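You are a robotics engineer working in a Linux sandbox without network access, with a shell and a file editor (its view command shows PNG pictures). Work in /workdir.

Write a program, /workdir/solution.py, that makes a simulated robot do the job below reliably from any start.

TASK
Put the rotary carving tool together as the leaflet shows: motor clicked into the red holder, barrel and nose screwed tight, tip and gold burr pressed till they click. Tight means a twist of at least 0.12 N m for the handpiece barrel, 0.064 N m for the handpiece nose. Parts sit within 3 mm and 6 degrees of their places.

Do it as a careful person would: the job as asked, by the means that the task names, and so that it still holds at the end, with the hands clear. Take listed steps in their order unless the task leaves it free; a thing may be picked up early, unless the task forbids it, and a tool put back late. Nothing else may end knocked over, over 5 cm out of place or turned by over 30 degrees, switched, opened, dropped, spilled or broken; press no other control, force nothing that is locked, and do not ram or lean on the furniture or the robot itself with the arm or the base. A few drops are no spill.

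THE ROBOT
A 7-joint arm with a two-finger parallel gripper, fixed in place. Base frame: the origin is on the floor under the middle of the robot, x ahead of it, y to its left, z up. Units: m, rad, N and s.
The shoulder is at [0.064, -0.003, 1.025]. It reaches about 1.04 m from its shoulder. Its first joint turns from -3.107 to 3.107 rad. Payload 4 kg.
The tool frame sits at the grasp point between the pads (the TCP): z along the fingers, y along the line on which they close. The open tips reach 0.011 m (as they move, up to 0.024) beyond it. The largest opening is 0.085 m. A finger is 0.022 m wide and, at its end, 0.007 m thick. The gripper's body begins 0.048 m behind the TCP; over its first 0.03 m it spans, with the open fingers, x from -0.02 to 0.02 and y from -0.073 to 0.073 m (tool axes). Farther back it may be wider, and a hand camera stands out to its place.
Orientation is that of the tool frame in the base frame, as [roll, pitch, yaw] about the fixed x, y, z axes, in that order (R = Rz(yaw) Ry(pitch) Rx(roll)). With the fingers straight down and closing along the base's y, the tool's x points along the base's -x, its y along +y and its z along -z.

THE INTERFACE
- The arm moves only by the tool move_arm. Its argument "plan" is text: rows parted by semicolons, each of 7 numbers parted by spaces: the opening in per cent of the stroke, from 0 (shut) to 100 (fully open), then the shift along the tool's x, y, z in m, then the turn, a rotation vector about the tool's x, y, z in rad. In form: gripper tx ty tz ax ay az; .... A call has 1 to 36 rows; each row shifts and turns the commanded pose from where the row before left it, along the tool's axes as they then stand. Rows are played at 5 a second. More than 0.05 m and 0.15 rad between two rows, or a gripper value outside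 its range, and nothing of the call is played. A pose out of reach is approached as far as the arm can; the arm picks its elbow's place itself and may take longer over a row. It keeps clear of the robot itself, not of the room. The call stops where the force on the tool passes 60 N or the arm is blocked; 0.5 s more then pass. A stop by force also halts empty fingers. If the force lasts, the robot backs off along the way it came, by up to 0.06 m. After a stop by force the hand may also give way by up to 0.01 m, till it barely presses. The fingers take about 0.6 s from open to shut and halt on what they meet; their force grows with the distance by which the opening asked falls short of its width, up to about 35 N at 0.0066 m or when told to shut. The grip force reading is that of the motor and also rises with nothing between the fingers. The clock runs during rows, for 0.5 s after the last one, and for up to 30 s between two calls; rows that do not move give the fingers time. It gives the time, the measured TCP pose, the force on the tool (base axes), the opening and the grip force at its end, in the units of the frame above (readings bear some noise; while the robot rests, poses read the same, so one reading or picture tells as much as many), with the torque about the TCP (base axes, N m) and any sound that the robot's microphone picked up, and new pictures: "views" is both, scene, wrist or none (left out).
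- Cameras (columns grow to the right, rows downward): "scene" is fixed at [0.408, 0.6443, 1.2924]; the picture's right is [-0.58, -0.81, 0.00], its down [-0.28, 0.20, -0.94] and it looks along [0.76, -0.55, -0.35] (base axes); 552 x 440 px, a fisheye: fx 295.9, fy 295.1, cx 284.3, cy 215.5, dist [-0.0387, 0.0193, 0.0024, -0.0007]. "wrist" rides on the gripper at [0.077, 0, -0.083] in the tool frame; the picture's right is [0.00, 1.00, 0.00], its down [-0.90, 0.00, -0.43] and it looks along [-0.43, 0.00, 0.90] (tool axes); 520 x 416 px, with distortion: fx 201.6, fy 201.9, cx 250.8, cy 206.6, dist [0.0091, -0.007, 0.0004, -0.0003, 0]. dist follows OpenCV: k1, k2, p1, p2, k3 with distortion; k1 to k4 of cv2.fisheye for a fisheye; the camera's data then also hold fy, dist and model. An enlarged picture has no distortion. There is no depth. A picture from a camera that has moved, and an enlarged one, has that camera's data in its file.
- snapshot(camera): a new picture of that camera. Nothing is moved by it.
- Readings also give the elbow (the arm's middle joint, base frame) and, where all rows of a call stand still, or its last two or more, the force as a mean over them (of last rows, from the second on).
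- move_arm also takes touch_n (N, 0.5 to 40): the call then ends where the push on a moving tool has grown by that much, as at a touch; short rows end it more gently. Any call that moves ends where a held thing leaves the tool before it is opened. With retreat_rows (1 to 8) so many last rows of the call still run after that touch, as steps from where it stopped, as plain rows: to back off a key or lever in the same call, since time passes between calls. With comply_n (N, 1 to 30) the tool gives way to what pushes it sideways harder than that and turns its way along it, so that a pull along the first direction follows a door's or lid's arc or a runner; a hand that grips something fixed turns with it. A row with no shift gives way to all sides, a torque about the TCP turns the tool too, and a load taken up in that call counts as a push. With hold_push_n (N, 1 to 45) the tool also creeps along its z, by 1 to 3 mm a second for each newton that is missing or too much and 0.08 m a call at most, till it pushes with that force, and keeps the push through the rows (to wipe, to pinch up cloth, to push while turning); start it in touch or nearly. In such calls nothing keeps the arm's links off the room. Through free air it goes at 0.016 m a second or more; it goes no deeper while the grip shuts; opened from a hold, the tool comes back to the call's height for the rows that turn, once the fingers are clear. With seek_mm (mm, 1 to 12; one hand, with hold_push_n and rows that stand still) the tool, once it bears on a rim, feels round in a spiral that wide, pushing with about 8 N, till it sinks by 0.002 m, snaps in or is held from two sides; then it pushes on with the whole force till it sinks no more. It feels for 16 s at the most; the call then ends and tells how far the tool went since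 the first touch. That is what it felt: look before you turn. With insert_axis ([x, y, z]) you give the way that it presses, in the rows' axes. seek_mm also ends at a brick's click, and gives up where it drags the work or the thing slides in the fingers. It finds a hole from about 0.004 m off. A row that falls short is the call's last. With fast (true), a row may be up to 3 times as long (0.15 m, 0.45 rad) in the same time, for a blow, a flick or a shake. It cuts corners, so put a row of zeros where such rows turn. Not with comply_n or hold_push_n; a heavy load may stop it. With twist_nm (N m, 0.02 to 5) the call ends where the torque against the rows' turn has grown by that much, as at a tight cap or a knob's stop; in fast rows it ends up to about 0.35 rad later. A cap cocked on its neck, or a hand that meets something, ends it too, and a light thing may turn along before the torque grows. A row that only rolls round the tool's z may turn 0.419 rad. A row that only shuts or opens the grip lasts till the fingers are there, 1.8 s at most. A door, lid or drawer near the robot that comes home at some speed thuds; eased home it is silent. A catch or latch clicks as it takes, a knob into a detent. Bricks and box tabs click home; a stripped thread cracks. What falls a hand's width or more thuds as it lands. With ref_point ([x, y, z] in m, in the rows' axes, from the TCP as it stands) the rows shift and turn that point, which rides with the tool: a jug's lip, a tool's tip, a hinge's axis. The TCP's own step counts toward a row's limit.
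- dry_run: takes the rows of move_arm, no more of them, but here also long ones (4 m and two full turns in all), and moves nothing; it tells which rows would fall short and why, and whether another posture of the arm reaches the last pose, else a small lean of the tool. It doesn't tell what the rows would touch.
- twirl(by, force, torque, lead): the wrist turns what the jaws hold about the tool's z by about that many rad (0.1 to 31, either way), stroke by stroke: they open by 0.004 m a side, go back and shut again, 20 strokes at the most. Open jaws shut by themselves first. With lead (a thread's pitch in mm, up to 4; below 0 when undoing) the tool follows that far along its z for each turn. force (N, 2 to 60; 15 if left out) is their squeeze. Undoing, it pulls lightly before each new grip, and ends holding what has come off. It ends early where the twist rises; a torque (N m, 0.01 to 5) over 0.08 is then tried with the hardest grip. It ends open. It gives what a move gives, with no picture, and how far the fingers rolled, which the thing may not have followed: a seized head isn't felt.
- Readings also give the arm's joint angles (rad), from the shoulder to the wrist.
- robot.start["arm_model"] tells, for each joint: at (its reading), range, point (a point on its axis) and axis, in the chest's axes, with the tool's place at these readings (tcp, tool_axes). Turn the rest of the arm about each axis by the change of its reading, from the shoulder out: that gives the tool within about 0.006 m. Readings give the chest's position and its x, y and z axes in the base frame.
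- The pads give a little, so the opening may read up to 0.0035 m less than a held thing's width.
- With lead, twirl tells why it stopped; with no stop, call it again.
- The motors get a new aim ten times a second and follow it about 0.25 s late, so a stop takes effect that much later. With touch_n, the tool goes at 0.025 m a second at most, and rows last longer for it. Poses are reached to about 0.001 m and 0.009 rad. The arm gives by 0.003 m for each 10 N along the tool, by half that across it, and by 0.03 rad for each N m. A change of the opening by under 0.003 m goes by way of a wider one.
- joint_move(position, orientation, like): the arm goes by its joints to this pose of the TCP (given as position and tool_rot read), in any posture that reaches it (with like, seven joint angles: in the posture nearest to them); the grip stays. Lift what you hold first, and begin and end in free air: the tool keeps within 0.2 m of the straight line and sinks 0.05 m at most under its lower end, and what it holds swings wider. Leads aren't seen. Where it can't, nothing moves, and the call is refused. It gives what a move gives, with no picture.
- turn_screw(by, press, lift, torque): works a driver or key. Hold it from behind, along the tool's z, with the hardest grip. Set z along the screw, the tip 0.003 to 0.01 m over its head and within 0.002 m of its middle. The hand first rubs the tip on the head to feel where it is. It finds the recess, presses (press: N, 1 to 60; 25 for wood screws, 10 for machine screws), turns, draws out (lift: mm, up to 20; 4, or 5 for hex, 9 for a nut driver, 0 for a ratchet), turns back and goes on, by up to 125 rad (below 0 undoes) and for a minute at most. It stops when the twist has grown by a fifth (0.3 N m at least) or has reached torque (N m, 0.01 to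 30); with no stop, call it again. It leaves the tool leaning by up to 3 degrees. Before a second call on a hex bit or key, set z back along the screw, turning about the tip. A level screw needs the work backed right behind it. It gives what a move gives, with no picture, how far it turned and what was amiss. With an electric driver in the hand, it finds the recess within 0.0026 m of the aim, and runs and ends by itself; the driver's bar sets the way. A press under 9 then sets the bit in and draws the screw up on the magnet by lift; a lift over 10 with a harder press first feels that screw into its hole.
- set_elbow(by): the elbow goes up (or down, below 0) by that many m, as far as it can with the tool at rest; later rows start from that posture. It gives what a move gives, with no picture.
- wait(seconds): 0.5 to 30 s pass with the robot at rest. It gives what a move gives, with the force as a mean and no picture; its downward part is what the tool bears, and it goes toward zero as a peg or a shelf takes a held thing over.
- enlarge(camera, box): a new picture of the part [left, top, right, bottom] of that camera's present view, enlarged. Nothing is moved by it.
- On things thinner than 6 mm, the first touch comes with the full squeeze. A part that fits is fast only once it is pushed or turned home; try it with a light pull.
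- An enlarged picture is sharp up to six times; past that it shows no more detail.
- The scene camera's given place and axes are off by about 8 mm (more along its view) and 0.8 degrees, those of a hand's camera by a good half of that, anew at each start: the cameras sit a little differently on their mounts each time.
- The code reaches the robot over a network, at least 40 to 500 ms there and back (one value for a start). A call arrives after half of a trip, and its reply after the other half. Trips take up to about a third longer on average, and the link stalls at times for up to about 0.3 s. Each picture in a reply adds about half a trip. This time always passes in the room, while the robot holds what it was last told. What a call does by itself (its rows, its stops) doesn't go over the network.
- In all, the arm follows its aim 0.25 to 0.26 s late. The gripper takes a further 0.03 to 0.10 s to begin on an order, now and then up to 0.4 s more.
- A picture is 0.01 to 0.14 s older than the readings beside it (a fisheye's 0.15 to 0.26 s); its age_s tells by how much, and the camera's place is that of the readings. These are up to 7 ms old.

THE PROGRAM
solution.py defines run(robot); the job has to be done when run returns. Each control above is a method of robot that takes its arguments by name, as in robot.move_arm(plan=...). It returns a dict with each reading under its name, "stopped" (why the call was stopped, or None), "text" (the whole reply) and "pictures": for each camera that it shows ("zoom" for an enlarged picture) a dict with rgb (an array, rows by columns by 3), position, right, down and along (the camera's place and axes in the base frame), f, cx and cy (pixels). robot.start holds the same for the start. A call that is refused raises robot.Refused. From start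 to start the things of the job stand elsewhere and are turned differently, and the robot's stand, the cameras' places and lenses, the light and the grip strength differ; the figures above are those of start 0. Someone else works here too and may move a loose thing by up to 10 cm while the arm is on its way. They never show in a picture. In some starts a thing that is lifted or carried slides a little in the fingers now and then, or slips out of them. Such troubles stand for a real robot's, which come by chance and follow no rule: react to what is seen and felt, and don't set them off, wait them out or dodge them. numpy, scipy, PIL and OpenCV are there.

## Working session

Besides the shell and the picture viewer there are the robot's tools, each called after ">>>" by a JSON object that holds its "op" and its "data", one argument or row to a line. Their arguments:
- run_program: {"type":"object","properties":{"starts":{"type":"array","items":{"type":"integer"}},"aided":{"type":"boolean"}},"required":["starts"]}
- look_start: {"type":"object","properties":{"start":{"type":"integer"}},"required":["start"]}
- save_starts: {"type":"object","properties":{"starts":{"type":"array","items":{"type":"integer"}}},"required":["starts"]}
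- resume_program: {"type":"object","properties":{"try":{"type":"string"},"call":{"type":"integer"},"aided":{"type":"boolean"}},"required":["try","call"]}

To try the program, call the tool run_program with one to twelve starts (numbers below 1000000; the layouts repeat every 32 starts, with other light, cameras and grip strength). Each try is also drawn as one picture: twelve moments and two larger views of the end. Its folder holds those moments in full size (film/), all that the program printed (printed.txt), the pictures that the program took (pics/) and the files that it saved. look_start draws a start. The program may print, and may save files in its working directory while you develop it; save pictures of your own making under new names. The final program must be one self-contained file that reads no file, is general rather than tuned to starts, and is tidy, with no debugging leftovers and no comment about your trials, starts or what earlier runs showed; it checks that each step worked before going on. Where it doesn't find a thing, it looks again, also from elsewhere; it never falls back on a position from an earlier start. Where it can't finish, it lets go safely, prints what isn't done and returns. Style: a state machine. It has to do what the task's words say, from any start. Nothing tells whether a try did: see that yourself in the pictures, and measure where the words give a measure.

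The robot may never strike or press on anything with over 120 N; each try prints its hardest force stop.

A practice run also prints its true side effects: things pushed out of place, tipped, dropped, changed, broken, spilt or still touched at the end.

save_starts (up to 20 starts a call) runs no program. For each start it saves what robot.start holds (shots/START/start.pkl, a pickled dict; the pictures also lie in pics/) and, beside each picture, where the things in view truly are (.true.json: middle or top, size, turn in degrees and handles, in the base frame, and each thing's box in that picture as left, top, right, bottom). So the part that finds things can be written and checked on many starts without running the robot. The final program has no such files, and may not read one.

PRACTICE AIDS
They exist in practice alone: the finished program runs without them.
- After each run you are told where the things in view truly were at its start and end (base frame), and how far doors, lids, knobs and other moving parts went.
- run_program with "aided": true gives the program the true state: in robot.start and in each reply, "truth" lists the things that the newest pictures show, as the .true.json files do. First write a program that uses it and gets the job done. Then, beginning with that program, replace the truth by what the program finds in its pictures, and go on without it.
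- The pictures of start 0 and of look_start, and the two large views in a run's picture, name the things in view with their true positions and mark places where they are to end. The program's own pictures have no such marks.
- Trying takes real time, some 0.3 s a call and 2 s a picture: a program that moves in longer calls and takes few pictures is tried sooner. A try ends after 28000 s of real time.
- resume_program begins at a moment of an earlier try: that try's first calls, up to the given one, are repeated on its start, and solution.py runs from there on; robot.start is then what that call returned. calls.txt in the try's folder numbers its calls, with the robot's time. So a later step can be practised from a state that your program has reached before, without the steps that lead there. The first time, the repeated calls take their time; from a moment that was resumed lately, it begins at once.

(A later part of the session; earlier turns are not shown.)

```bash
cd /workdir && cat src/a_geom.py src/b_shapes.py
```

```text
"""Assemble the rotary carving tool in its red holder, in the order of the leaflet.

Every part is known by its turned profile.  The profile's edges are matched to enlarged
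pictures of the hand camera, which is first calibrated on the holder.  A state machine
then takes each part through look, grasp, carry, insert, fasten and verify.
Units are m, rad and N; the profiles are written in mm.
"""
import collections
import math
from dataclasses import dataclass

import cv2
import numpy as np
from scipy.spatial.transform import Rotation

MM = 0.001
UP = np.array([0.0, 0.0, 1.0])


# ---------------------------------------------------------------- geometry

def turn(vector):
    """Rotation matrix of a rotation vector."""
    return cv2.Rodrigues(np.asarray(vector, float))[0]


def turn_vector(matrix):
    return Rotation.from_matrix(matrix).as_rotvec()


def unit(vector):
    return vector / (np.linalg.norm(vector, axis=-1, keepdims=True) + 1e-12)


def wrap(angle, period=2 * math.pi):
    return (angle + period / 2) % period - period / 2


def swing(source, goal):
    """Shortest rotation vector that takes one unit vector to another."""
    axis = np.cross(source, goal)
    return unit(axis) * math.atan2(np.linalg.norm(axis), source @ goal)


def grid(*axes):
    return np.stack(np.meshgrid(*axes, indexing='ij'), -1).reshape(-1, len(axes))


def span(half, step):
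    count = int(round(half / step))
    return np.arange(-count, count + 1) * step


class Pose:
    """A rigid placement: position p and rotation matrix R."""

    def __init__(self, p, R=None):
        self.p = np.array(p, float)
        self.R = np.eye(3) if R is None else np.array(R, float)

    def __mul__(self, other):
        return Pose(self.apply(other.p), self.R @ other.R)

    def inverse(self):
        return Pose(-self.R.T @ self.p, self.R.T)

    def apply(self, points):
        return np.asarray(points, float) @ self.R.T + self.p

    def local(self, points):
        return (np.asarray(points, float) - self.p) @ self.R

    def shifted(self, offset):
        return Pose(self.p + offset, self.R)

    def turned(self, vector, pivot=None):
        Q = turn(vector)
        pivot = self.p if pivot is None else pivot
        return Pose(pivot + Q @ (self.p - pivot), Q @ self.R)

    @property
    def axis(self):
        return self.R[:, 2]

    @property
    def tilt(self):
        return math.acos(np.clip(self.R[2, 2], -1, 1))

    @property
    def yaw(self):
        return math.atan2(self.R[1, 0], self.R[0, 0])


FINGERS_DOWN = np.diag([-1.0, 1.0, -1.0])


def hand_down(yaw, lean=0.0):
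    """Tool rotation with the camera looking along `yaw` and the fingers leaning that way."""
    return turn([0, 0, yaw]) @ turn([0, -lean, 0]) @ FINGERS_DOWN


def split_hand(R):
    """Inverse of hand_down for any lean: (yaw, lean vector in the base frame)."""
    lean = swing(-UP, R[:, 2])
    flat = turn(-lean) @ R @ FINGERS_DOWN
    return math.atan2(flat[1, 0], flat[0, 0]), lean


# ---------------------------------------------------------------- shapes

def circle_edge(centre, radius, count):
    angle = (np.arange(count) + 0.5) * 2 * math.pi / count
    out = np.stack([np.cos(angle), np.sin(angle), 0 * angle], 1)
    return centre + radius * out, np.cross(UP, out)


def line_edge(start, end, count):
    part = (np.arange(count)[:, None] + 0.7) / (count + 0.4)
    return start + (end - start) * part, np.tile(unit(end - start), (count, 1))


def hexagon(radius, height, phase):
    angle = phase + np.arange(7) * math.pi / 3
    return np.stack([radius * np.cos(angle), radius * np.sin(angle), 0 * angle + height], 1)


class Shape:
    """A solid of revolution about its z axis, with the foot at z = 0.

    profile: (radius, height) of the outline from the foot up; rims: (radius, height) of
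    the circles that show as edges; marks: (colour, radius, height) of tell-tale bands.
    """

    def __init__(self, profile, rims, marks=()):
        self.profile = np.array(profile, float) * MM
        self.rims = np.array(rims, float).reshape(-1, 2) * MM
        self.marks = [(colour, r * MM, z * MM) for colour, r, z in marks]
        self.height = self.profile[-1, 1]
        self.radius = self.profile[:, 0].max()

    def radius_at(self, heights):
        levels = self.profile[:, 1] + np.arange(len(self.profile)) * 1e-9
        return np.interp(heights, levels, self.profile[:, 0], left=0, right=0)

    def hides(self, points, eye, margin=-0.15 * MM):
        """Which of the points (own frame) the solid hides from the eye."""
        way = unit(eye - points)
        nearest = -((points - UP * self.height / 2) * way).sum(1)
        reach = math.hypot(self.radius, self.height / 2) + MM
        steps = np.maximum(nearest[:, None] + span(reach, MM), 0.8 * MM)
        ray = points[:, None] + way[:, None] * steps[..., None]
        radius = self.radius_at(ray[..., 2])
        return ((np.hypot(ray[..., 0], ray[..., 1]) < radius + margin) & (radius > 0)).any(1)

    def contours(self, eye, gap):
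        """The lines along which the side turns away from the eye."""
        away, bearing = math.hypot(eye[0], eye[1]), math.atan2(eye[1], eye[0])
        found = []
        for (r0, z0), (r1, z1) in zip(self.profile[:-1], self.profile[1:]):
            if z1 - z0 < 1.5 * MM:
                continue
            cosine = (r0 + (r1 - r0) / (z1 - z0) * (eye[2] - z0)) / max(away, 1e-6)
            if abs(cosine) > 0.95:
                continue
            count = max(1, round((z1 - z0) * away / np.linalg.norm(eye) / gap))
            for angle in (bearing + math.acos(cosine), bearing - math.acos(cosine)):
                out = np.array([math.cos(angle), math.sin(angle), 0])
                found.append(line_edge(r0 * out + z0 * UP, r1 * out + z1 * UP, count))
        return found

    def extras(self, eye, gap):
        return []

    def surface(self):
        heights = np.linspace(0.1 * MM, self.height - 0.1 * MM, 2 + round(self.height / (5 * MM)))
        return np.concatenate([circle_edge(z * UP, self.radius_at(z), 12)[0] for z in heights])

    def edges(self, eye):
        """Points and tangents (own frame) of all edges that the eye can see."""
        gap = float(np.clip(math.sqrt(self.radius * self.height) / 16, 0.7 * MM, 1.8 * MM))
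        found = self.contours(eye, gap) + self.extras(eye, gap)
        found += [circle_edge(z * UP, r, max(10, round(5.5 * r / gap))) for r, z in self.rims]
        points, tangents = (np.concatenate(column) for column in zip(*found))
        seen = ~self.hides(points, eye)
        return points[seen], tangents[seen]


class KeyedMotor(Shape):
    """The motor with the edges of its hexagonal foot; a flat faces along its x."""

    def extras(self, eye, gap):
        corners = hexagon(13.8 * MM, 0, math.pi / 6)
        facing = [(eye - a) @ (a + b) > 0 for a, b in zip(corners[:-1], corners[1:])]
        found = []
        for k in range(6):
            if facing[k]:
                found.append(line_edge(corners[k], corners[k + 1], 10))
            if facing[k] or facing[k - 1]:
                found.append(line_edge(corners[k], corners[k] + UP * 19 * MM, 10))
        return found


class BallBurr(Shape):
    BALL, RADIUS = 47 * MM, 5.05 * MM

    def extras(self, eye, gap):
        points, tangents = circle_edge(np.zeros(3), self.RADIUS, 30)
        facing = turn(swing(UP, unit(eye - self.BALL * UP)))
        return [(points @ facing.T + self.BALL * UP, tangents @ facing.T)]


class Holder(Shape):
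    """The red holder; its x is the plate's long side and faces a flat of the socket."""

    def contours(self, eye, gap):
        return []

    def extras(self, eye, gap):
        corners = hexagon(14.25 * MM, self.height, math.pi / 6)
        socket = [line_edge(a, b, 9) for a, b in zip(corners[:-1], corners[1:])]
        bolts = [circle_edge(np.array([x, y, 14.75]) * MM, 4.35 * MM, 14)
                 for x in (-38, 38) for y in (-22, 22)]
        return socket + bolts


class Panel:
    """A thing that is known by one rectangular face: a corner and two sides, in mm."""

    def __init__(self, corner, side, other):
        self.corner, self.side, self.other = (np.array(v, float) * MM for v in (corner, side, other))
        self.height = self.corner[2] + self.other[2]

    def edges(self, eye):
        corners = [self.corner + a * self.side + b * self.other
                   for a, b in ((0, 0), (1, 0), (1, 1), (0, 1), (0, 0))]
        found = [line_edge(a, b, 40) for a, b in zip(corners[:-1], corners[1:])]
        return tuple(np.concatenate(column) for column in zip(*found))

    def surface(self):
        shares = grid(np.linspace(0, 1, 29), np.linspace(0, 1, 15))
        return self.corner + shares @ [self.side, self.other]


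HOLDER = Holder([(22.4, 0), (22.4, 33)], [(22.4, 33)])
PLATE = Panel((-46, -30, 14), (92, 0, 0), (0, 60, 0))
BLOCK = Panel((-58, -22, 20), (116, 0, 0), (0, 44, 0))
BLOCK_PITCH = 40 * MM       # from the middle hole to the outer ones
LEAFLET = Panel((0, -210, 2), (0, 420, 0), (190, 0, 262))

MOTOR_FORM = ([(11.9, 0), (11.9, 1), (11.9, 1), (13.8, 20.5), (13.8, 58), (14, 58), (14, 62),
               (9, 62), (9, 68.5), (2.5, 69), (2.5, 78.5), (1.9, 79)],
              [(14, 58), (13.9, 62), (9, 62.1), (8.6, 68.9), (2.5, 69.1), (2.2, 78.8)],
              [('dark', 13.8, 28), ('dark', 13.8, 40), ('dark', 13.8, 52)])
MOTOR = Shape(*MOTOR_FORM)
KEYED_MOTOR = KeyedMotor(*MOTOR_FORM)
COUPLING = Shape([(6.45, 0), (6.45, 20)], [(6.4, 0.3), (6.3, 19.8), (3.3, 20)],
                 [('cream', 4.8, 20), ('cream', 6.4, 15)])
SPINDLE = Shape([(2.5, 0), (2.5, 9), (6.5, 9), (6.5, 15), (5, 15), (5, 24), (6.5, 24),
                 (6.5, 29), (3.5, 32.3), (3.5, 77)],
                [(6.5, 10.3), (6.5, 13.7), (6.5, 25), (6.5, 28), (3.4, 76.9), (2.6, 77)],
                [('gold', 6.5, 12), ('gold', 6.5, 26.5)])
BARREL = Shape([(14, 0), (14, 9.4), (10.7, 9.5), (10.7, 40), (9, 40.5), (9, 47.3), (8.3, 48)],
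               [(13.9, 0.3), (13.9, 9.2), (10.7, 9.6), (10.6, 40.1), (8.4, 48), (7, 48)],
               [('dark', 14, 5), ('light', 10.7, 22), ('light', 10.7, 32)])
RING = Shape([(13.5, 0), (13.5, 29)], [(13.3, 0.4), (13.3, 28.7), (11.6, 28.9)],
             [('dark', 13.5, 8), ('dark', 13.5, 16), ('dark', 13.5, 24)])
NOSE = Shape([(12.85, 0), (12.85, 8.5), (10.4, 15.5), (7.65, 46), (5.05, 46), (5.05, 50)],
             [(12.8, 0.3), (7.6, 46), (5, 50), (3.9, 50)],
             [('dark', 12.8, 5), ('dark', 9.9, 22), ('dark', 8.4, 38)])
TIP = Shape([(7.6, 0), (7.6, 8), (5.6, 10)], [(7.55, 0.2), (7.6, 8), (5.6, 10), (4, 10)])
BURR = BallBurr([(1.45, 0), (1.45, 42.2), (3.2, 43.2), (4.4, 44.6), (4.9, 46), (5, 47),
                 (4.9, 48), (4.4, 49.4), (3.2, 50.8), (0.1, 52)], [],
                [('gold', 4.6, 49), ('gold', 3.2, 50.8)])
TAPER_BURR = Shape([(4.5, 0), (4.5, 58)], [])


@dataclass(eq=False)
class Part:
    """One step of the leaflet.  Heights are those of the part's foot above the table."""

    name: str
    shape: Shape
    fastening: str          # 'slide', 'click' or 'screw'
    seat: float             # height when it is home
    entry: float            # height at which it first comes near what is built
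    play: float             # how far above the seat it rests before it is pressed or screwed
    grip: float             # the fingertips' height above the foot
    width: float            # between the fingers
    stored: float = 0.0     # height at which it stands ready
    sunk: float = -1.0      # how much of it is hidden when it is home
    torque: float = 0.0


PARTS = [
    Part('motor', MOTOR, 'click', 0.012, 0.033, 0.004, 0.0290, 0.0276, sunk=0.022),
    Part('coupling', COUPLING, 'slide', 0.081, 0.091, 0.0, 0.0050, 0.0127),
    Part('spindle', SPINDLE, 'slide', 0.0925, 0.101, 0.0, 0.0360, 0.0070, stored=0.011, sunk=0.009),
    Part('barrel', BARREL, 'screw', 0.074, 0.1695, 0.0032, 0.0290, 0.0214, torque=0.18),
    Part('lock ring', RING, 'slide', 0.0845, 0.1695, 0.0, 0.0180, 0.0272),
    Part('nose', NOSE, 'screw', 0.114, 0.1695, 0.0034, 0.0030, 0.0257, torque=0.10),
    Part('tip', TIP, 'click', 0.160, 0.1695, 0.0045, 0.0020, 0.0150),
    Part('gold burr', BURR, 'click', 0.149, 0.170, 0.005, 0.0350, 0.0100, stored=0.004, sunk=0.024),
]


# ---------------------------------------------------------------- the hand's own shape

STROKE = 0.085


def finger_reach(width):
    """How far the fingertips stand beyond the TCP at this opening."""
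    return math.sqrt(0.0571 ** 2 - (width / 2 - 0.0049) ** 2) - 0.0328


def hand_boxes(width):
    """Boxes (low corner, high corner; tool frame) of the fingers and the palm."""
    tip, inner = finger_reach(width), width / 2
    finger = [((-0.011, inner, tip - 0.038), (0.011, inner + 0.0075, tip)),
              ((-0.008, inner + 0.007, tip - 0.038), (0.008, inner + 0.016, tip - 0.003)),
              ((-0.014, inner + 0.001, tip - 0.056), (0.014, inner + 0.030, tip - 0.035)),
              ((-0.020, 0.006 + inner / 2, -0.078), (0.020, 0.050 + 0.55 * inner, tip - 0.046))]
    boxes = []
    for (x0, y0, z0), (x1, y1, z1) in finger:
        boxes += [((x0, y0, z0), (x1, y1, z1)), ((x0, -y1, z0), (x1, -y0, z1))]
    return np.array(boxes + [((-0.020, -0.045, -0.078), (0.020, 0.045, -0.048))])


WRIST_BOXES = np.array([((-0.062, -0.048, -0.150), (0.045, 0.048, -0.075)),
                        ((-0.050, -0.050, -0.360), (0.050, 0.050, -0.150)),
                        ((0.040, -0.022, -0.125), (0.102, 0.022, -0.070)),
                        ((0.040, -0.048, -0.180), (0.078, 0.048, -0.135))])


def boxes_hide(boxes, points, eye):
    """Which points lie behind one of the boxes as seen from the eye (all in one frame)."""
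    way = points - eye
    way = np.where(np.abs(way) < 1e-9, 1e-9, way)[:, None, None]
    ends = (boxes[None] - eye) / way
    enter, leave = ends.min(2).max(2), ends.max(2).min(2)
    return ((enter < leave) & (enter < 1) & (leave > 0)).any(1)


def box_distance(boxes, points):
    """Distance from each point to the nearest box."""
    outside = np.maximum(boxes[None, :, 0] - points[:, None], points[:, None] - boxes[None, :, 1])
    return np.linalg.norm(np.maximum(outside, 0), axis=2).min(1)
```

```bash
cd /workdir && cat src/c_view.py src/d_arm.py src/e_eye.py
```

```text
# ---------------------------------------------------------------- pictures

class View:
    """An undistorted picture of the hand camera, with the state of the hand at that time."""

    BINS = 12               # edge directions

    def __init__(self, picture, tool, width, mount):
        self.rgb = picture['rgb']
        self.size = np.array(self.rgb.shape[1::-1])
        self.focal = picture['f']
        self.centre = np.array([picture['cx'], picture['cy']])
        self.tool, self.width = tool, width
        self.camera = tool * mount
        self.image = cv2.GaussianBlur(12 * np.sqrt(self.rgb.astype(np.float32) + 4), (0, 0), 0.9)
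        dx, dy = (cv2.Sobel(self.image, cv2.CV_32F, *d, scale=0.125) for d in ((1, 0), (0, 1)))
        xx, yy, xy = (dx * dx).sum(2), (dy * dy).sum(2), (dx * dy).sum(2)
        self.slope = np.sqrt((xx + yy + np.hypot(xx - yy, 2 * xy)) / 2)
        self.direction = np.arctan2(2 * xy, xx - yy) / 2
        self.grain = max(0.5, float(np.percentile(self.slope, 40)))
        self.maps = {}

    def project(self, points):
        seen = self.camera.local(points)
        return seen[..., :2] / np.maximum(seen[..., 2:], 0.01) * self.focal + self.centre

    def ray(self, pixels):
        flat = (np.asarray(pixels, float) - self.centre) / self.focal
        return np.concatenate([flat, np.ones_like(flat[..., :1])], -1) @ self.camera.R.T

    def ground(self, pixels, height):
        """Where the pixels' rays meet the level plane at that height."""
        ray = self.ray(pixels)
        return self.camera.p + ray * (height - self.camera.p[2]) / np.minimum(ray[..., 2:], -1e-3)

    def pixel_size(self, point):
        return max(self.camera.local(point)[2], 0.01) / self.focal

    def shows(self, points, border=4):
        """Which points are inside the picture and not behind the fingers."""
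        pixels = self.project(points)
        inside = ((pixels > border) & (pixels < self.size - 1 - border)).all(-1)
        boxes = hand_boxes(self.width) + np.array([[-0.8], [0.8]]) * MM
        return inside & ~boxes_hide(boxes, self.tool.local(points), self.tool.local(self.camera.p))

    def colours(self, points):
        pixels = np.clip(np.rint(self.project(points)), 0, self.size - 1).astype(int)
        return (self.image[pixels[..., 1], pixels[..., 0]] / 12) ** 2 - 4

    def normals(self, points, tangents):
        pixels = self.project(points)
        along = unit(self.project(points + 0.1 * MM * tangents) - pixels)
        return pixels, np.stack([along[:, 1], -along[:, 0]], 1)

    def edge_map(self, slack):
        """Per edge direction and pixel: how near such an edge is, beyond the usual clutter."""
        slack = max(1, round(slack))
        if slack not in self.maps:
            y, x = np.indices(self.slope.shape, np.float32)
            cos, sin = np.cos(self.direction), np.sin(self.direction)
            ridge = np.ones(self.slope.shape, bool)
            for side in (-1, 1):
                ridge &= self.slope >= cv2.remap(self.slope, x + side * cos, y + side * sin, cv2.INTER_LINEAR)
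            strength = ridge * np.clip((self.slope / self.grain - 1.8) / 2.7, 0, 1)
            disc = cv2.getStructuringElement(cv2.MORPH_ELLIPSE, (2 * slack + 1,) * 2)
            layers = np.zeros((self.BINS, self.size[1] + 2, self.size[0] + 2), np.float32)
            for k in range(self.BINS):
                off = np.abs(wrap(self.direction - k * math.pi / self.BINS, math.pi))
                near = cv2.dilate(strength * np.clip(2.2 - off / 0.2, 0, 1).astype(np.float32), disc)
                near = cv2.GaussianBlur(near.astype(np.float32), (0, 0), 0.45 * slack)
                layers[k, 1:-1, 1:-1] = near - 0.7 * cv2.blur(near, (12 * slack + 1,) * 2)
            self.maps = {slack: layers}
        return self.maps[slack]

    def support(self, points, tangents, offsets, slack):
        """Summed edge evidence for the points at each of the offsets; slack is in m."""
        layers = self.edge_map(slack / self.pixel_size(self.ground(self.size / 2, points[0, 2])))
        normal = self.normals(points, tangents)[1]
        layer = np.rint(np.arctan2(normal[:, 1], normal[:, 0]) / math.pi * self.BINS).astype(int) % self.BINS
        seen = (self.camera.local(points)[None] + (offsets @ self.camera.R)[:, None]).astype(np.float32)
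        scale = self.focal / np.maximum(seen[..., 2], 0.01)
        x, y = (np.clip(seen[..., k] * scale + self.centre[k] + 1.5, 0, self.size[k] + 1).astype(int)
                for k in (0, 1))
        return layers[layer, y, x].sum(1)

    def snap(self, points, tangents, reach):
        """The nearest strong edge within `reach` pixels across each point: pixel, normal, weight."""
        pixels, normal = self.normals(points, tangents)
        along = np.stack([-normal[:, 1], normal[:, 0]], 1)
        steps = span(math.ceil(reach) + 1.5, 0.5)
        line = pixels[:, None] + normal[:, None] * steps[:, None]
        profile = sum(cv2.remap(self.image, (line + side * along[:, None]).astype(np.float32), None,
                                cv2.INTER_LINEAR, borderMode=cv2.BORDER_REPLICATE)
                      for side in (-1.5, 0, 1.5))
        slope, steps = np.linalg.norm(profile[:, 4:] - profile[:, :-4], axis=2) / 6, steps[2:-2]
        peak = (slope[:, 1:-1] >= slope[:, :-2]) & (slope[:, 1:-1] >= slope[:, 2:])
        merit = peak * np.sqrt(slope[:, 1:-1]) * np.exp(-0.5 * (steps[1:-1] / (0.7 * reach)) ** 2)
        best, row = merit.argmax(1) + 1, np.arange(len(points))
        before, top, after = (slope[row, best + k] for k in (-1, 0, 1))
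        offset = steps[best] + 0.25 * (before - after) / np.minimum(before - 2 * top + after, -1e-6)
        weight = peak.any(1) * np.clip((top / self.grain - 1.2) / 4, 0, 1)
        return pixels + normal * np.where(weight > 0, offset, 0)[:, None], normal, weight


# ---------------------------------------------------------------- matching shapes to pictures

def visible_edges(shape, pose, view, floor=-math.inf):
    """The shape's edges that the view shows, above the height `floor`, in the base frame."""
    points, tangents = shape.edges(pose.local(view.camera.p))
    points, tangents = pose.apply(points), tangents @ pose.R.T
    keep = view.shows(points) & (points[:, 2] > floor)
    return points[keep], tangents[keep]


def search(shape, views, poses, offsets, slack, floor=-math.inf):
    """Try each pose at each offset; returns the best placement and its share of matched edges."""
    best = (poses[0], -math.inf)
    for pose in poses:
        total, count = np.zeros(len(offsets)), 0
        for view in views:
            points, tangents = visible_edges(shape, pose, view, floor)
            if len(points):
                total += view.support(points, tangents, offsets, slack)
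                count += len(points)
        if total.max() / (count + 10) > best[1]:
            best = (pose.shifted(offsets[total.argmax()]), total.max() / (count + 10))
    return best


def solve(residuals, sigmas, guess, rounds=4):
    """Robust Gauss-Newton on residuals in pixels, with a prior of width `sigmas` around zero."""
    x = guess / sigmas
    for _ in range(rounds):
        r = residuals(x * sigmas)
        J = np.stack([(residuals((x + 1e-3 * e) * sigmas) - r) / 1e-3 for e in np.eye(len(x))], 1)
        w = 1 / (1 + (r / 0.8) ** 2)
        x -= np.linalg.solve(J.T @ (J * w[:, None]) + np.eye(len(x)), J.T @ (w * r) + x)
    return x * sigmas


def refine(shape, views, pose, sigmas, reaches=(1.2, 0.8, 0.5, 0.35), axes=np.eye(3),
           floor=-math.inf, prior=None):
    """Fit the pose to the edges.

    sigmas: freedom to shift along and to turn about the `axes` (six numbers), around `prior`;
    reaches: how far (mm) to look for edges in each round.
    """
    prior = prior or pose
    sigmas = np.maximum(np.array(sigmas, float), 1e-6)
    middle = UP * shape.height / 2
    for reach in reaches:
        matches = []
        for view in views:
            points, tangents = visible_edges(shape, pose, view, floor)
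            if len(points):
                pixels = max(1.5, reach * MM / view.pixel_size(pose.p))
                matches.append((view, pose.local(points), *view.snap(points, tangents, pixels)))
        if not matches:
            break
        so_far = np.r_[(pose.apply(middle) - prior.apply(middle)) @ axes,
                       turn_vector(pose.R @ prior.R.T) @ axes]

        def place(x):
            return prior.turned(axes @ x[3:], prior.apply(middle)).shifted(axes @ x[:3])

        def residuals(x):
            trial = place(x)
            return np.concatenate([((view.project(trial.apply(points)) - found) * normal).sum(1) * weight
                                   for view, points, found, normal, weight in matches])

        pose = place(solve(residuals, sigmas, so_far))
    return pose


def agreement(shape, views, pose, floor=-math.inf, slack=0.5 * MM):
    """Share of the shape's visible edges that the pictures show at this pose."""
    return search(shape, views, [pose], np.zeros((1, 3)), slack, floor)[1]


# ---------------------------------------------------------------- arm

class Arm:
    """Moves the tool to poses of the base frame and keeps the latest readings."""

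    ROLL_LIMIT = 2.85       # of the last joint, with a margin
    REACH = 0.722           # from the shoulder to the wrist, with the elbow still bent
    WRIST = 0.3095          # from the TCP back to the wrist
    ROW_TURN = 0.14

    def __init__(self, robot):
        self.robot = robot
        self.opening = STROKE
        self.heard = ''
        self.aim = None
        self.take(robot.start)
        model = robot.start['arm_model']
        chest = np.array(robot.start['chest position'])
        self.shoulder = chest + [*model['point'][0][:2], model['point'][1][2]]

    def take(self, reply):
        self.reply = reply
        self.stopped = reply['stopped']
        self.tool = Pose(reply['position'], Rotation.from_euler('xyz', reply['tool_rot']).as_matrix())
        self.width = reply['gripper_width']
        self.roll = reply['joint angles'][6]
        self.force = np.array(reply.get('mean force', reply['ft_force']), float)
        self.heard += ' '.join(line for line in reply['text'].split('\n') if line.startswith('heard'))
        if self.aim is None or np.linalg.norm(turn_vector(self.aim @ self.tool.R.T)) > 0.011:
            self.aim = self.tool.R

    def bearing(self, point):
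        return math.atan2(point[1] - self.shoulder[1], point[0] - self.shoulder[0])

    def stretch(self, pose):
        """Distance from the shoulder to the wrist with the tool at this pose."""
        return np.linalg.norm(pose.p - self.WRIST * pose.axis - self.shoulder)

    def roll_at(self, pose):
        """Expected angle of the last joint at this pose, and the yaw change that leads there."""
        change = split_hand(pose.R)[0] - split_hand(self.aim)[0]
        swept = self.bearing(pose.p) - self.bearing(self.tool.p)
        roll = wrap(self.roll + change - swept)
        return roll, roll - self.roll + swept

    def reaches(self, pose):
        return self.stretch(pose) <= self.REACH and abs(self.roll_at(pose)[0]) <= self.ROLL_LIMIT

    def within_reach(self, pose, height):
        """The pose raised to this height, and drawn toward the shoulder as far as needed."""
        pose = pose.shifted(UP * (height - pose.p[2]))
        inward = unit((self.shoulder - pose.p) * [1, 1, 0])
        poses = [pose.shifted(inward * way) for way in np.arange(0, 0.2, 0.004)]
        return next((pose for pose in poses if self.stretch(pose) <= self.REACH), poses[-1])

    def play(self, steps, **options):
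        """Play rows of (shift, turn) at the present opening; ends at the first stop."""
        percent = 100 * float(np.clip(self.opening / STROKE, 0, 1))
        for first in range(0, len(steps), 36):
            rows = steps[first:first + 36]
            for row in rows:
                self.aim = self.aim @ turn(row[3:])
            plan = '; '.join(' '.join('%.5f' % v for v in (percent, *row)) for row in rows)
            self.take(self.robot.move_arm(plan=plan, **options))
            if self.stopped:
                break
        return not self.stopped

    def move(self, goal, step=0.04, rest=0, **options):
        """Go in a straight line, rolling the way that the last joint allows."""
        yaw, lean = split_hand(self.aim)
        goal_yaw, goal_lean = split_hand(goal.R)
        change = wrap(goal_yaw - yaw)
        if abs(change) > 0.2:
            change = self.roll_at(goal)[1]
        way = goal.p - self.tool.p
        angle = abs(change) + np.linalg.norm(goal_lean - lean)
        count = max(1, math.ceil(np.linalg.norm(way) / step), math.ceil(angle / self.ROW_TURN))
        weights = [1.0] if count == 1 else [0.4] + [1.0] * (count - 1) + [0.6]
        rows, R, done = [], self.aim, 0.0
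        for weight in weights:
            share = weight / count
            done += share
            following = turn(lean + (goal_lean - lean) * done) @ hand_down(yaw + change * done)
            rows.append([*(R.T @ way * share), *turn_vector(R.T @ following)])
            R = following
        return self.play(rows + [[0] * 6] * rest, **options)

    def shift(self, offset, **options):
        return self.move(Pose(self.tool.p + offset, self.aim), **options)

    def settle(self, goal, point=(0, 0, 0), tolerance=0.4 * MM, tries=8):
        """Correct until a point that rides with the tool lies where the goal puts it."""
        self.move(goal, step=0.02, rest=2)
        for _ in range(tries):
            error = goal.apply(point) - self.tool.apply(point)
            if math.hypot(error[0], error[1]) <= tolerance and abs(error[2]) <= 0.8 * MM:
                break
            self.shift(error, rest=2)
        return np.linalg.norm(goal.apply(point) - self.tool.apply(point)) < 2 * MM

    def grip(self, opening, rest=2):
        self.opening = opening
        self.play([[0] * 6] * (1 + rest))

    def push(self, force, seconds, **options):
        """Creep straight down until the tool pushes with this force."""
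        rows = [[0] * 6] * int(np.clip(5 * seconds, 2, 36))
        down = [float(v) for v in self.tool.R.T @ -UP]
        return self.play(rows, hold_push_n=force, insert_axis=down, **options)

    def twirl(self, **options):
        self.take(self.robot.twirl(**options))
        self.aim, self.opening = self.tool.R, self.width


# ---------------------------------------------------------------- hand camera

class Eye:
    """The hand camera: its mount on the tool, and enlarged pictures of places."""

    def __init__(self, robot, arm):
        self.robot, self.arm = robot, arm
        lens = robot.start['pictures']['wrist']
        self.size = np.array(lens['rgb'].shape[1::-1])
        self.focal, self.centre = lens['f'], np.array([lens['cx'], lens['cy']])
        u, _, vt = np.linalg.svd(np.stack([lens[k] for k in ('right', 'down', 'along')], 1))
        self.mount = arm.tool.inverse() * Pose(lens['position'], u @ vt)

    def enlarge(self, middle, zoom):
        size = np.round(self.size / zoom)
        corner = np.round(np.clip(middle - size / 2, 0, self.size - size))
        box = [int(v) for v in (*corner, *(corner + size))]
        return self.robot.enlarge(camera='wrist', box=box)['pictures']['zoom']

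    def frame(self, points, margin):
        """Corners of the box of the plain picture around the points and a margin (m)."""
        seen = (self.arm.tool * self.mount).local(np.atleast_2d(points))
        depth = np.maximum(seen[:, 2:], 0.02)
        pixels = seen[:, :2] / depth * self.focal + self.centre
        border = margin * self.focal / depth
        return (np.clip((pixels - border).min(0), 0, self.size - 1),
                np.clip((pixels + border).max(0), 1, self.size))

    def close_up(self, points, margin):
        """One picture, enlarged as far as still holds the points."""
        low, high = self.frame(points, margin)
        zoom = float(np.clip((self.size / np.maximum(high - low, 1)).min(), 1.25, 6))
        return View(self.enlarge((low + high) / 2, zoom), self.arm.tool, self.arm.width, self.mount)

    def mosaic(self, points, zoom):
        """Enlarged pictures of the region of the points, joined into one."""
        low, high = self.frame(points, 0)
        tile = self.size / zoom - 6
        counts = np.ceil((high - low) / tile).astype(int)
        centre = (self.centre - low) * zoom
        rgb = np.zeros((*np.ceil((high - low) * zoom).astype(int)[::-1], 3), np.uint8)
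        for cell in grid(*(np.arange(count) for count in counts)):
            picture = self.enlarge(low + (cell + 0.5) * (high - low) / counts, zoom)
            scale = self.focal * zoom / picture['f']
            shift = centre - scale * np.array([picture['cx'], picture['cy']])
            cv2.warpAffine(picture['rgb'], np.c_[scale * np.eye(2), shift], rgb.shape[1::-1], rgb,
                           cv2.INTER_CUBIC, cv2.BORDER_TRANSPARENT)
        picture = {'rgb': rgb, 'f': self.focal * zoom, 'cx': centre[0], 'cy': centre[1]}
        return View(picture, self.arm.tool, self.arm.width, self.mount)

    def pose_to_see(self, point, height, yaw, lean=0.0, aside=0.0, below=0.0):
        """Tool pose at this TCP height that has the point so many rad off the picture's middle."""
        R = hand_down(yaw, lean)
        sight = R @ self.mount.R @ [math.tan(aside), -math.tan(below), 1]
        offset = R @ self.mount.p
        camera = point + sight * (height + offset[2] - point[2]) / sight[2]
        return Pose(camera - offset, R)
```

```bash
cd /workdir && cat src/f_find.py src/g_scene.py
```

```text
# ---------------------------------------------------------------- finding things

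def upright(point, yaw=0.0):
    return Pose(point, turn([0, 0, yaw]))


def red_patches(view):
    """Guesses at the holder's place, one for each lone red patch, by its direction and size."""
    rgb = cv2.GaussianBlur(view.rgb, (0, 0), 1).astype(float)
    red = ((rgb[..., 0] - rgb[..., 1]) / (rgb.sum(2) + 10) > 0.13).astype(np.uint8)
    _, _, stats, middles = cv2.connectedComponentsWithStats(red)
    guesses = []
    for (_, _, width, height, area), middle in zip(stats[1:], middles[1:]):
        ray = view.ray(middle)
        depth = view.focal * math.sqrt(0.0045 * (abs(ray[2]) + 0.2) / area)
        if 0.2 < depth < 0.9 and area > 0.35 * width * height and ray[2] < 0:
            guesses.append(view.camera.p + depth * ray)
    return sorted(guesses, key=lambda point: np.linalg.norm(point - view.camera.p))


def match_holder(view, guess):
    """The holder's pose near a guess that is rough along the line of sight, and its score."""
    sight = unit(guess - view.camera.p)
    axes = turn(swing(UP, sight)).T
    offsets = grid(span(12 * MM, 2 * MM), span(12 * MM, 2 * MM), span(0.09, 0.018)) @ axes
    guesses = [upright(guess - 0.015 * UP, yaw) for yaw in np.arange(0, math.pi, 0.07)]
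    pose, _ = search(HOLDER, [view], guesses, offsets, 1.6 * MM)
    pose = refine(HOLDER, [view], pose, [0.03, 0.03, 0.03, 0, 0, 0.1], (2.0, 1.5, 1.0, 0.7))
    return pose, agreement(HOLDER, [view], pose, slack=0.8 * MM)


def fit_mount(views, mount, holder):
    """Fit the camera's mount and the holder's pose to views of the holder from several sides."""
    shifts = grid(span(27 * MM, 1.8 * MM), span(27 * MM, 1.8 * MM), span(20 * MM, 10 * MM))
    placed = []
    for view in views:
        guesses = [holder.turned(UP * angle) for angle in span(0.05, 0.05)]
        pose, _ = search(HOLDER, [view], guesses, shifts @ view.camera.R.T, 1.4 * MM)
        placed.append(refine(HOLDER, [view], pose, [0.01] * 3 + [0.02] * 3, (1.5, 1.0, 0.6, 0.4)))

    def unpack(x):
        return mount * Pose(x[:3], turn(x[3:6])), holder.turned(UP * x[9]).shifted(x[6:9])

    def residuals(x):
        trial_mount, trial = unpack(x)
        errors = []
        for view, points, found, normal, weight in matches:
            view.camera = view.tool * trial_mount
            errors.append(((view.project(trial.apply(points)) - found) * normal).sum(1) * weight)
        return np.concatenate(errors)

    x = np.zeros(10)
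    for reach in (0.4, 0.8, 0.5):
        matches = []
        for view, pose in zip(views, placed):
            points, tangents = visible_edges(HOLDER, pose, view)
            pixels = max(1.5, reach * MM / view.pixel_size(pose.p))
            matches.append((view, pose.local(points), *view.snap(points, tangents, pixels)))
        x = solve(residuals, np.array([0.006] * 3 + [0.01] * 3 + [0.03] * 4), x, 12)
        residuals(x)
        placed = [unpack(x)[1]] * len(views)
    return unpack(x)


def colour_fit(shape, views, pose, level):
    """Share of the shape's tell-tale bands that have their colour, against the table's."""
    votes = []
    for view in views:
        table = np.median(view.colours(circle_edge(pose.p * [1, 1, 0] + level * UP, 0.05, 24)[0]), axis=0)
        toward = unit(pose.local(view.camera.p) * [1, 1, 0])
        for colour, radius, height in shape.marks:
            points = pose.apply([turn(UP * a) @ toward * radius + height * UP for a in (-0.6, 0, 0.6)])
            for red, green, blue in view.colours(points)[view.shows(points)] / (table + 1):
                votes.append({'dark': blue < 0.9, 'light': blue > 0.55,
                              'cream': red > 1.15 * blue and red > 0.9,
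                              'gold': red > 1.7 * blue}[colour])
    return np.mean(votes) if votes else 1.0


def candidates(shape, views, cells, floor, count=6):
    """The likeliest places of a standing part in square cells of the table, as (pose, score)."""
    offsets = grid(span(24 * MM, 2.4 * MM), span(24 * MM, 2.4 * MM), [0])
    rough = [search(shape, views, [Pose(cell)], offsets, 1.7 * MM, floor) for cell in cells]
    fine = grid(span(3 * MM, 0.75 * MM), span(3 * MM, 0.75 * MM), [0])
    found = []
    for pose, _ in sorted(rough, key=lambda item: -item[1])[:count]:
        pose, _ = search(shape, views, [pose], fine, 0.8 * MM, floor)
        pose = refine(shape, views, pose, [2 * MM, 2 * MM, 0, 0, 0, 0], (1.2, 0.8), floor=floor)
        found.append((pose, agreement(shape, views, pose, floor, 0.8 * MM)))
    return found


def between_pads(held):
    """A pose in the tool frame, set straight and centred as the closing pads leave it."""
    axis = unit(held.axis * [1, 0, 1])
    return Pose(held.p * [1, 0, 1], turn(swing(held.axis, axis)) @ held.R)


def fit_held(shape, view, expected):
    """The pose of the part in the fingers, which may have slid or swung there, and its score."""
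    axes = view.tool.R
    kept = refine(shape, [view], expected, [MM, MM, 0.05 * MM, 0.01, 0.03, 0.03], axes=axes)
    return kept, agreement(shape, [view], kept)


class Scene:
    """Where the holder, the leaflet, the block and the parts are."""

    DEPTH, WIDTH = 0.24, 0.288      # half sizes of the searched area around the holder
    FOUND = 0.2                     # least score of a part in a survey

    def __init__(self, holder, shoulder):
        self.holder = holder
        self.table = holder.p[2]
        away = holder.R[:, 1] * np.sign(holder.R[:, 1] @ (holder.p - shoulder))
        self.frame = upright(holder.p, math.atan2(away[1], away[0]))
        self.leaflet = self.frame * Pose([0.17, 0, 0])
        self.block = None
        self.places = {}
        self.built = {}

    def area(self):
        return self.frame.apply(grid([-self.DEPTH, self.DEPTH], [-self.WIDTH, self.WIDTH], [0, 0.05]))

    def on_axis(self, height):
        return self.holder.shifted(UP * height)

    def stack_top(self):
        return self.table + max([HOLDER.height] + [p.seat + p.shape.height for p in self.built])

    def floor(self, part):
        """Below this height the block hides the part where it is stored."""
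        return self.table + BLOCK.height + MM if part.stored else -math.inf

    def find_leaflet(self, views):
        offsets = grid(span(0.08, 2.5 * MM), span(0.07, 2.5 * MM), [0]) @ self.frame.R.T
        guesses = [(self.frame * Pose([0.21, 0, 0])).turned(UP * a) for a in span(0.21, 0.014)]
        pose, score = search(LEAFLET, views, guesses, offsets, 2.5 * MM)
        if score > self.FOUND:
            self.leaflet = pose
        return score

    def find_block(self, views, hole):
        offsets = grid(span(4 * MM, MM), span(4 * MM, MM), [0])
        guesses = [upright([hole[0], hole[1], self.table], yaw) * Pose([BLOCK_PITCH, 0, 0])
                   for yaw in np.arange(0, 2 * math.pi, 0.03)]
        self.block, score = search(BLOCK, views, guesses, offsets, 1.5 * MM)
        return score

    def is_open_table(self, point):
        beside_plate = (np.abs(self.holder.local(point)[:2]) > np.abs(PLATE.corner[:2]) + 2 * MM).any()
        before, along = self.leaflet.local(point)[:2]
        return beside_plate and (before < 0 or abs(along) > LEAFLET.side[1] / 2)

    def update(self, views):
        """Find the leaflet, every loose part and the block anew."""
        self.find_leaflet(views)
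        cells = self.frame.apply(grid(span(self.DEPTH, 0.048), span(self.WIDTH, 0.048), [0]))
        options = []
        for part in (part for part in PARTS if part not in self.built):
            for pose, score in candidates(part.shape, views, cells + UP * part.stored, self.floor(part)):
                score *= 0.5 + 0.5 * colour_fit(part.shape, views, pose, self.table)
                if score > self.FOUND and self.is_open_table(pose.p):
                    options.append((score, part, pose))
        self.options = options
        self.places = {}
        for _, part, pose in sorted(options, key=lambda option: -option[0]):
            if part not in self.places and all(
                    np.linalg.norm((pose.p - there.p)[:2]) > part.shape.radius + other.shape.radius
                    for other, there in self.places.items()):
                self.places[part] = pose
        for part, pose in self.places.items():
            if part.stored:
                self.find_block(views, pose.p)
                break

    def obstacles(self, skip, stack=True):
        """Points on everything but the part `skip`, with or without the holder and what is in it."""
        things = [(PLATE, self.holder), (LEAFLET, self.leaflet)]
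        things += [(part.shape, pose) for part, pose in self.places.items() if part is not skip]
        if stack:
            things += [(HOLDER, self.holder)] + [(part.shape, pose) for part, pose in self.built.items()]
        if self.block:
            things += [(BLOCK, self.block), (TAPER_BURR, self.block)]
        return np.concatenate([pose.apply(shape.surface()) for shape, pose in things])


# ---------------------------------------------------------------- choosing hand poses

PAD_PIVOT = 5 * MM          # back from the fingertips; here the pads cross the part's axis


def grasp_pose(part, place, yaw, lean):
    """Tool pose that holds the standing part at its grip height."""
    R = hand_down(yaw, lean)
    height = part.grip + PAD_PIVOT * math.cos(lean) + max(0.0, 0.011 * abs(math.sin(lean)) - MM)
    return Pose(place.apply(UP * height) - R[:, 2] * (finger_reach(part.width) - PAD_PIVOT), R)


def clearance(pose, opening, obstacles):
    """Least distance between the hand and the obstacles on the way straight down to the pose."""
    near = obstacles[np.linalg.norm((obstacles - pose.p)[:, :2], axis=1) < 0.25]
    boxes = np.concatenate([hand_boxes(opening), WRIST_BOXES])
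    return min(box_distance(boxes, pose.local(near - UP * rise)).min(initial=1.0) for rise in (0, 0.025, 0.05))


def choose(arm, poses, opening, obstacles, rise):
    """Index of the pose that is in reach, also `rise` higher, clear, upright and soon reached."""
    options = [(2 * np.linalg.norm(split_hand(pose.R)[1]) + 0.04 * abs(arm.roll_at(pose)[1]), k)
               for k, pose in enumerate(poses)
               if arm.reaches(pose) and arm.reaches(pose.shifted(UP * rise))]
    best = (math.inf, None)
    for cost, k in sorted(options):
        if cost >= best[0]:
            break
        gap = clearance(poses[k], opening, obstacles)
        if gap > 2 * MM:
            best = min(best, (cost + 100 * max(0.0, 0.016 - gap), k))
    return best[1]
```

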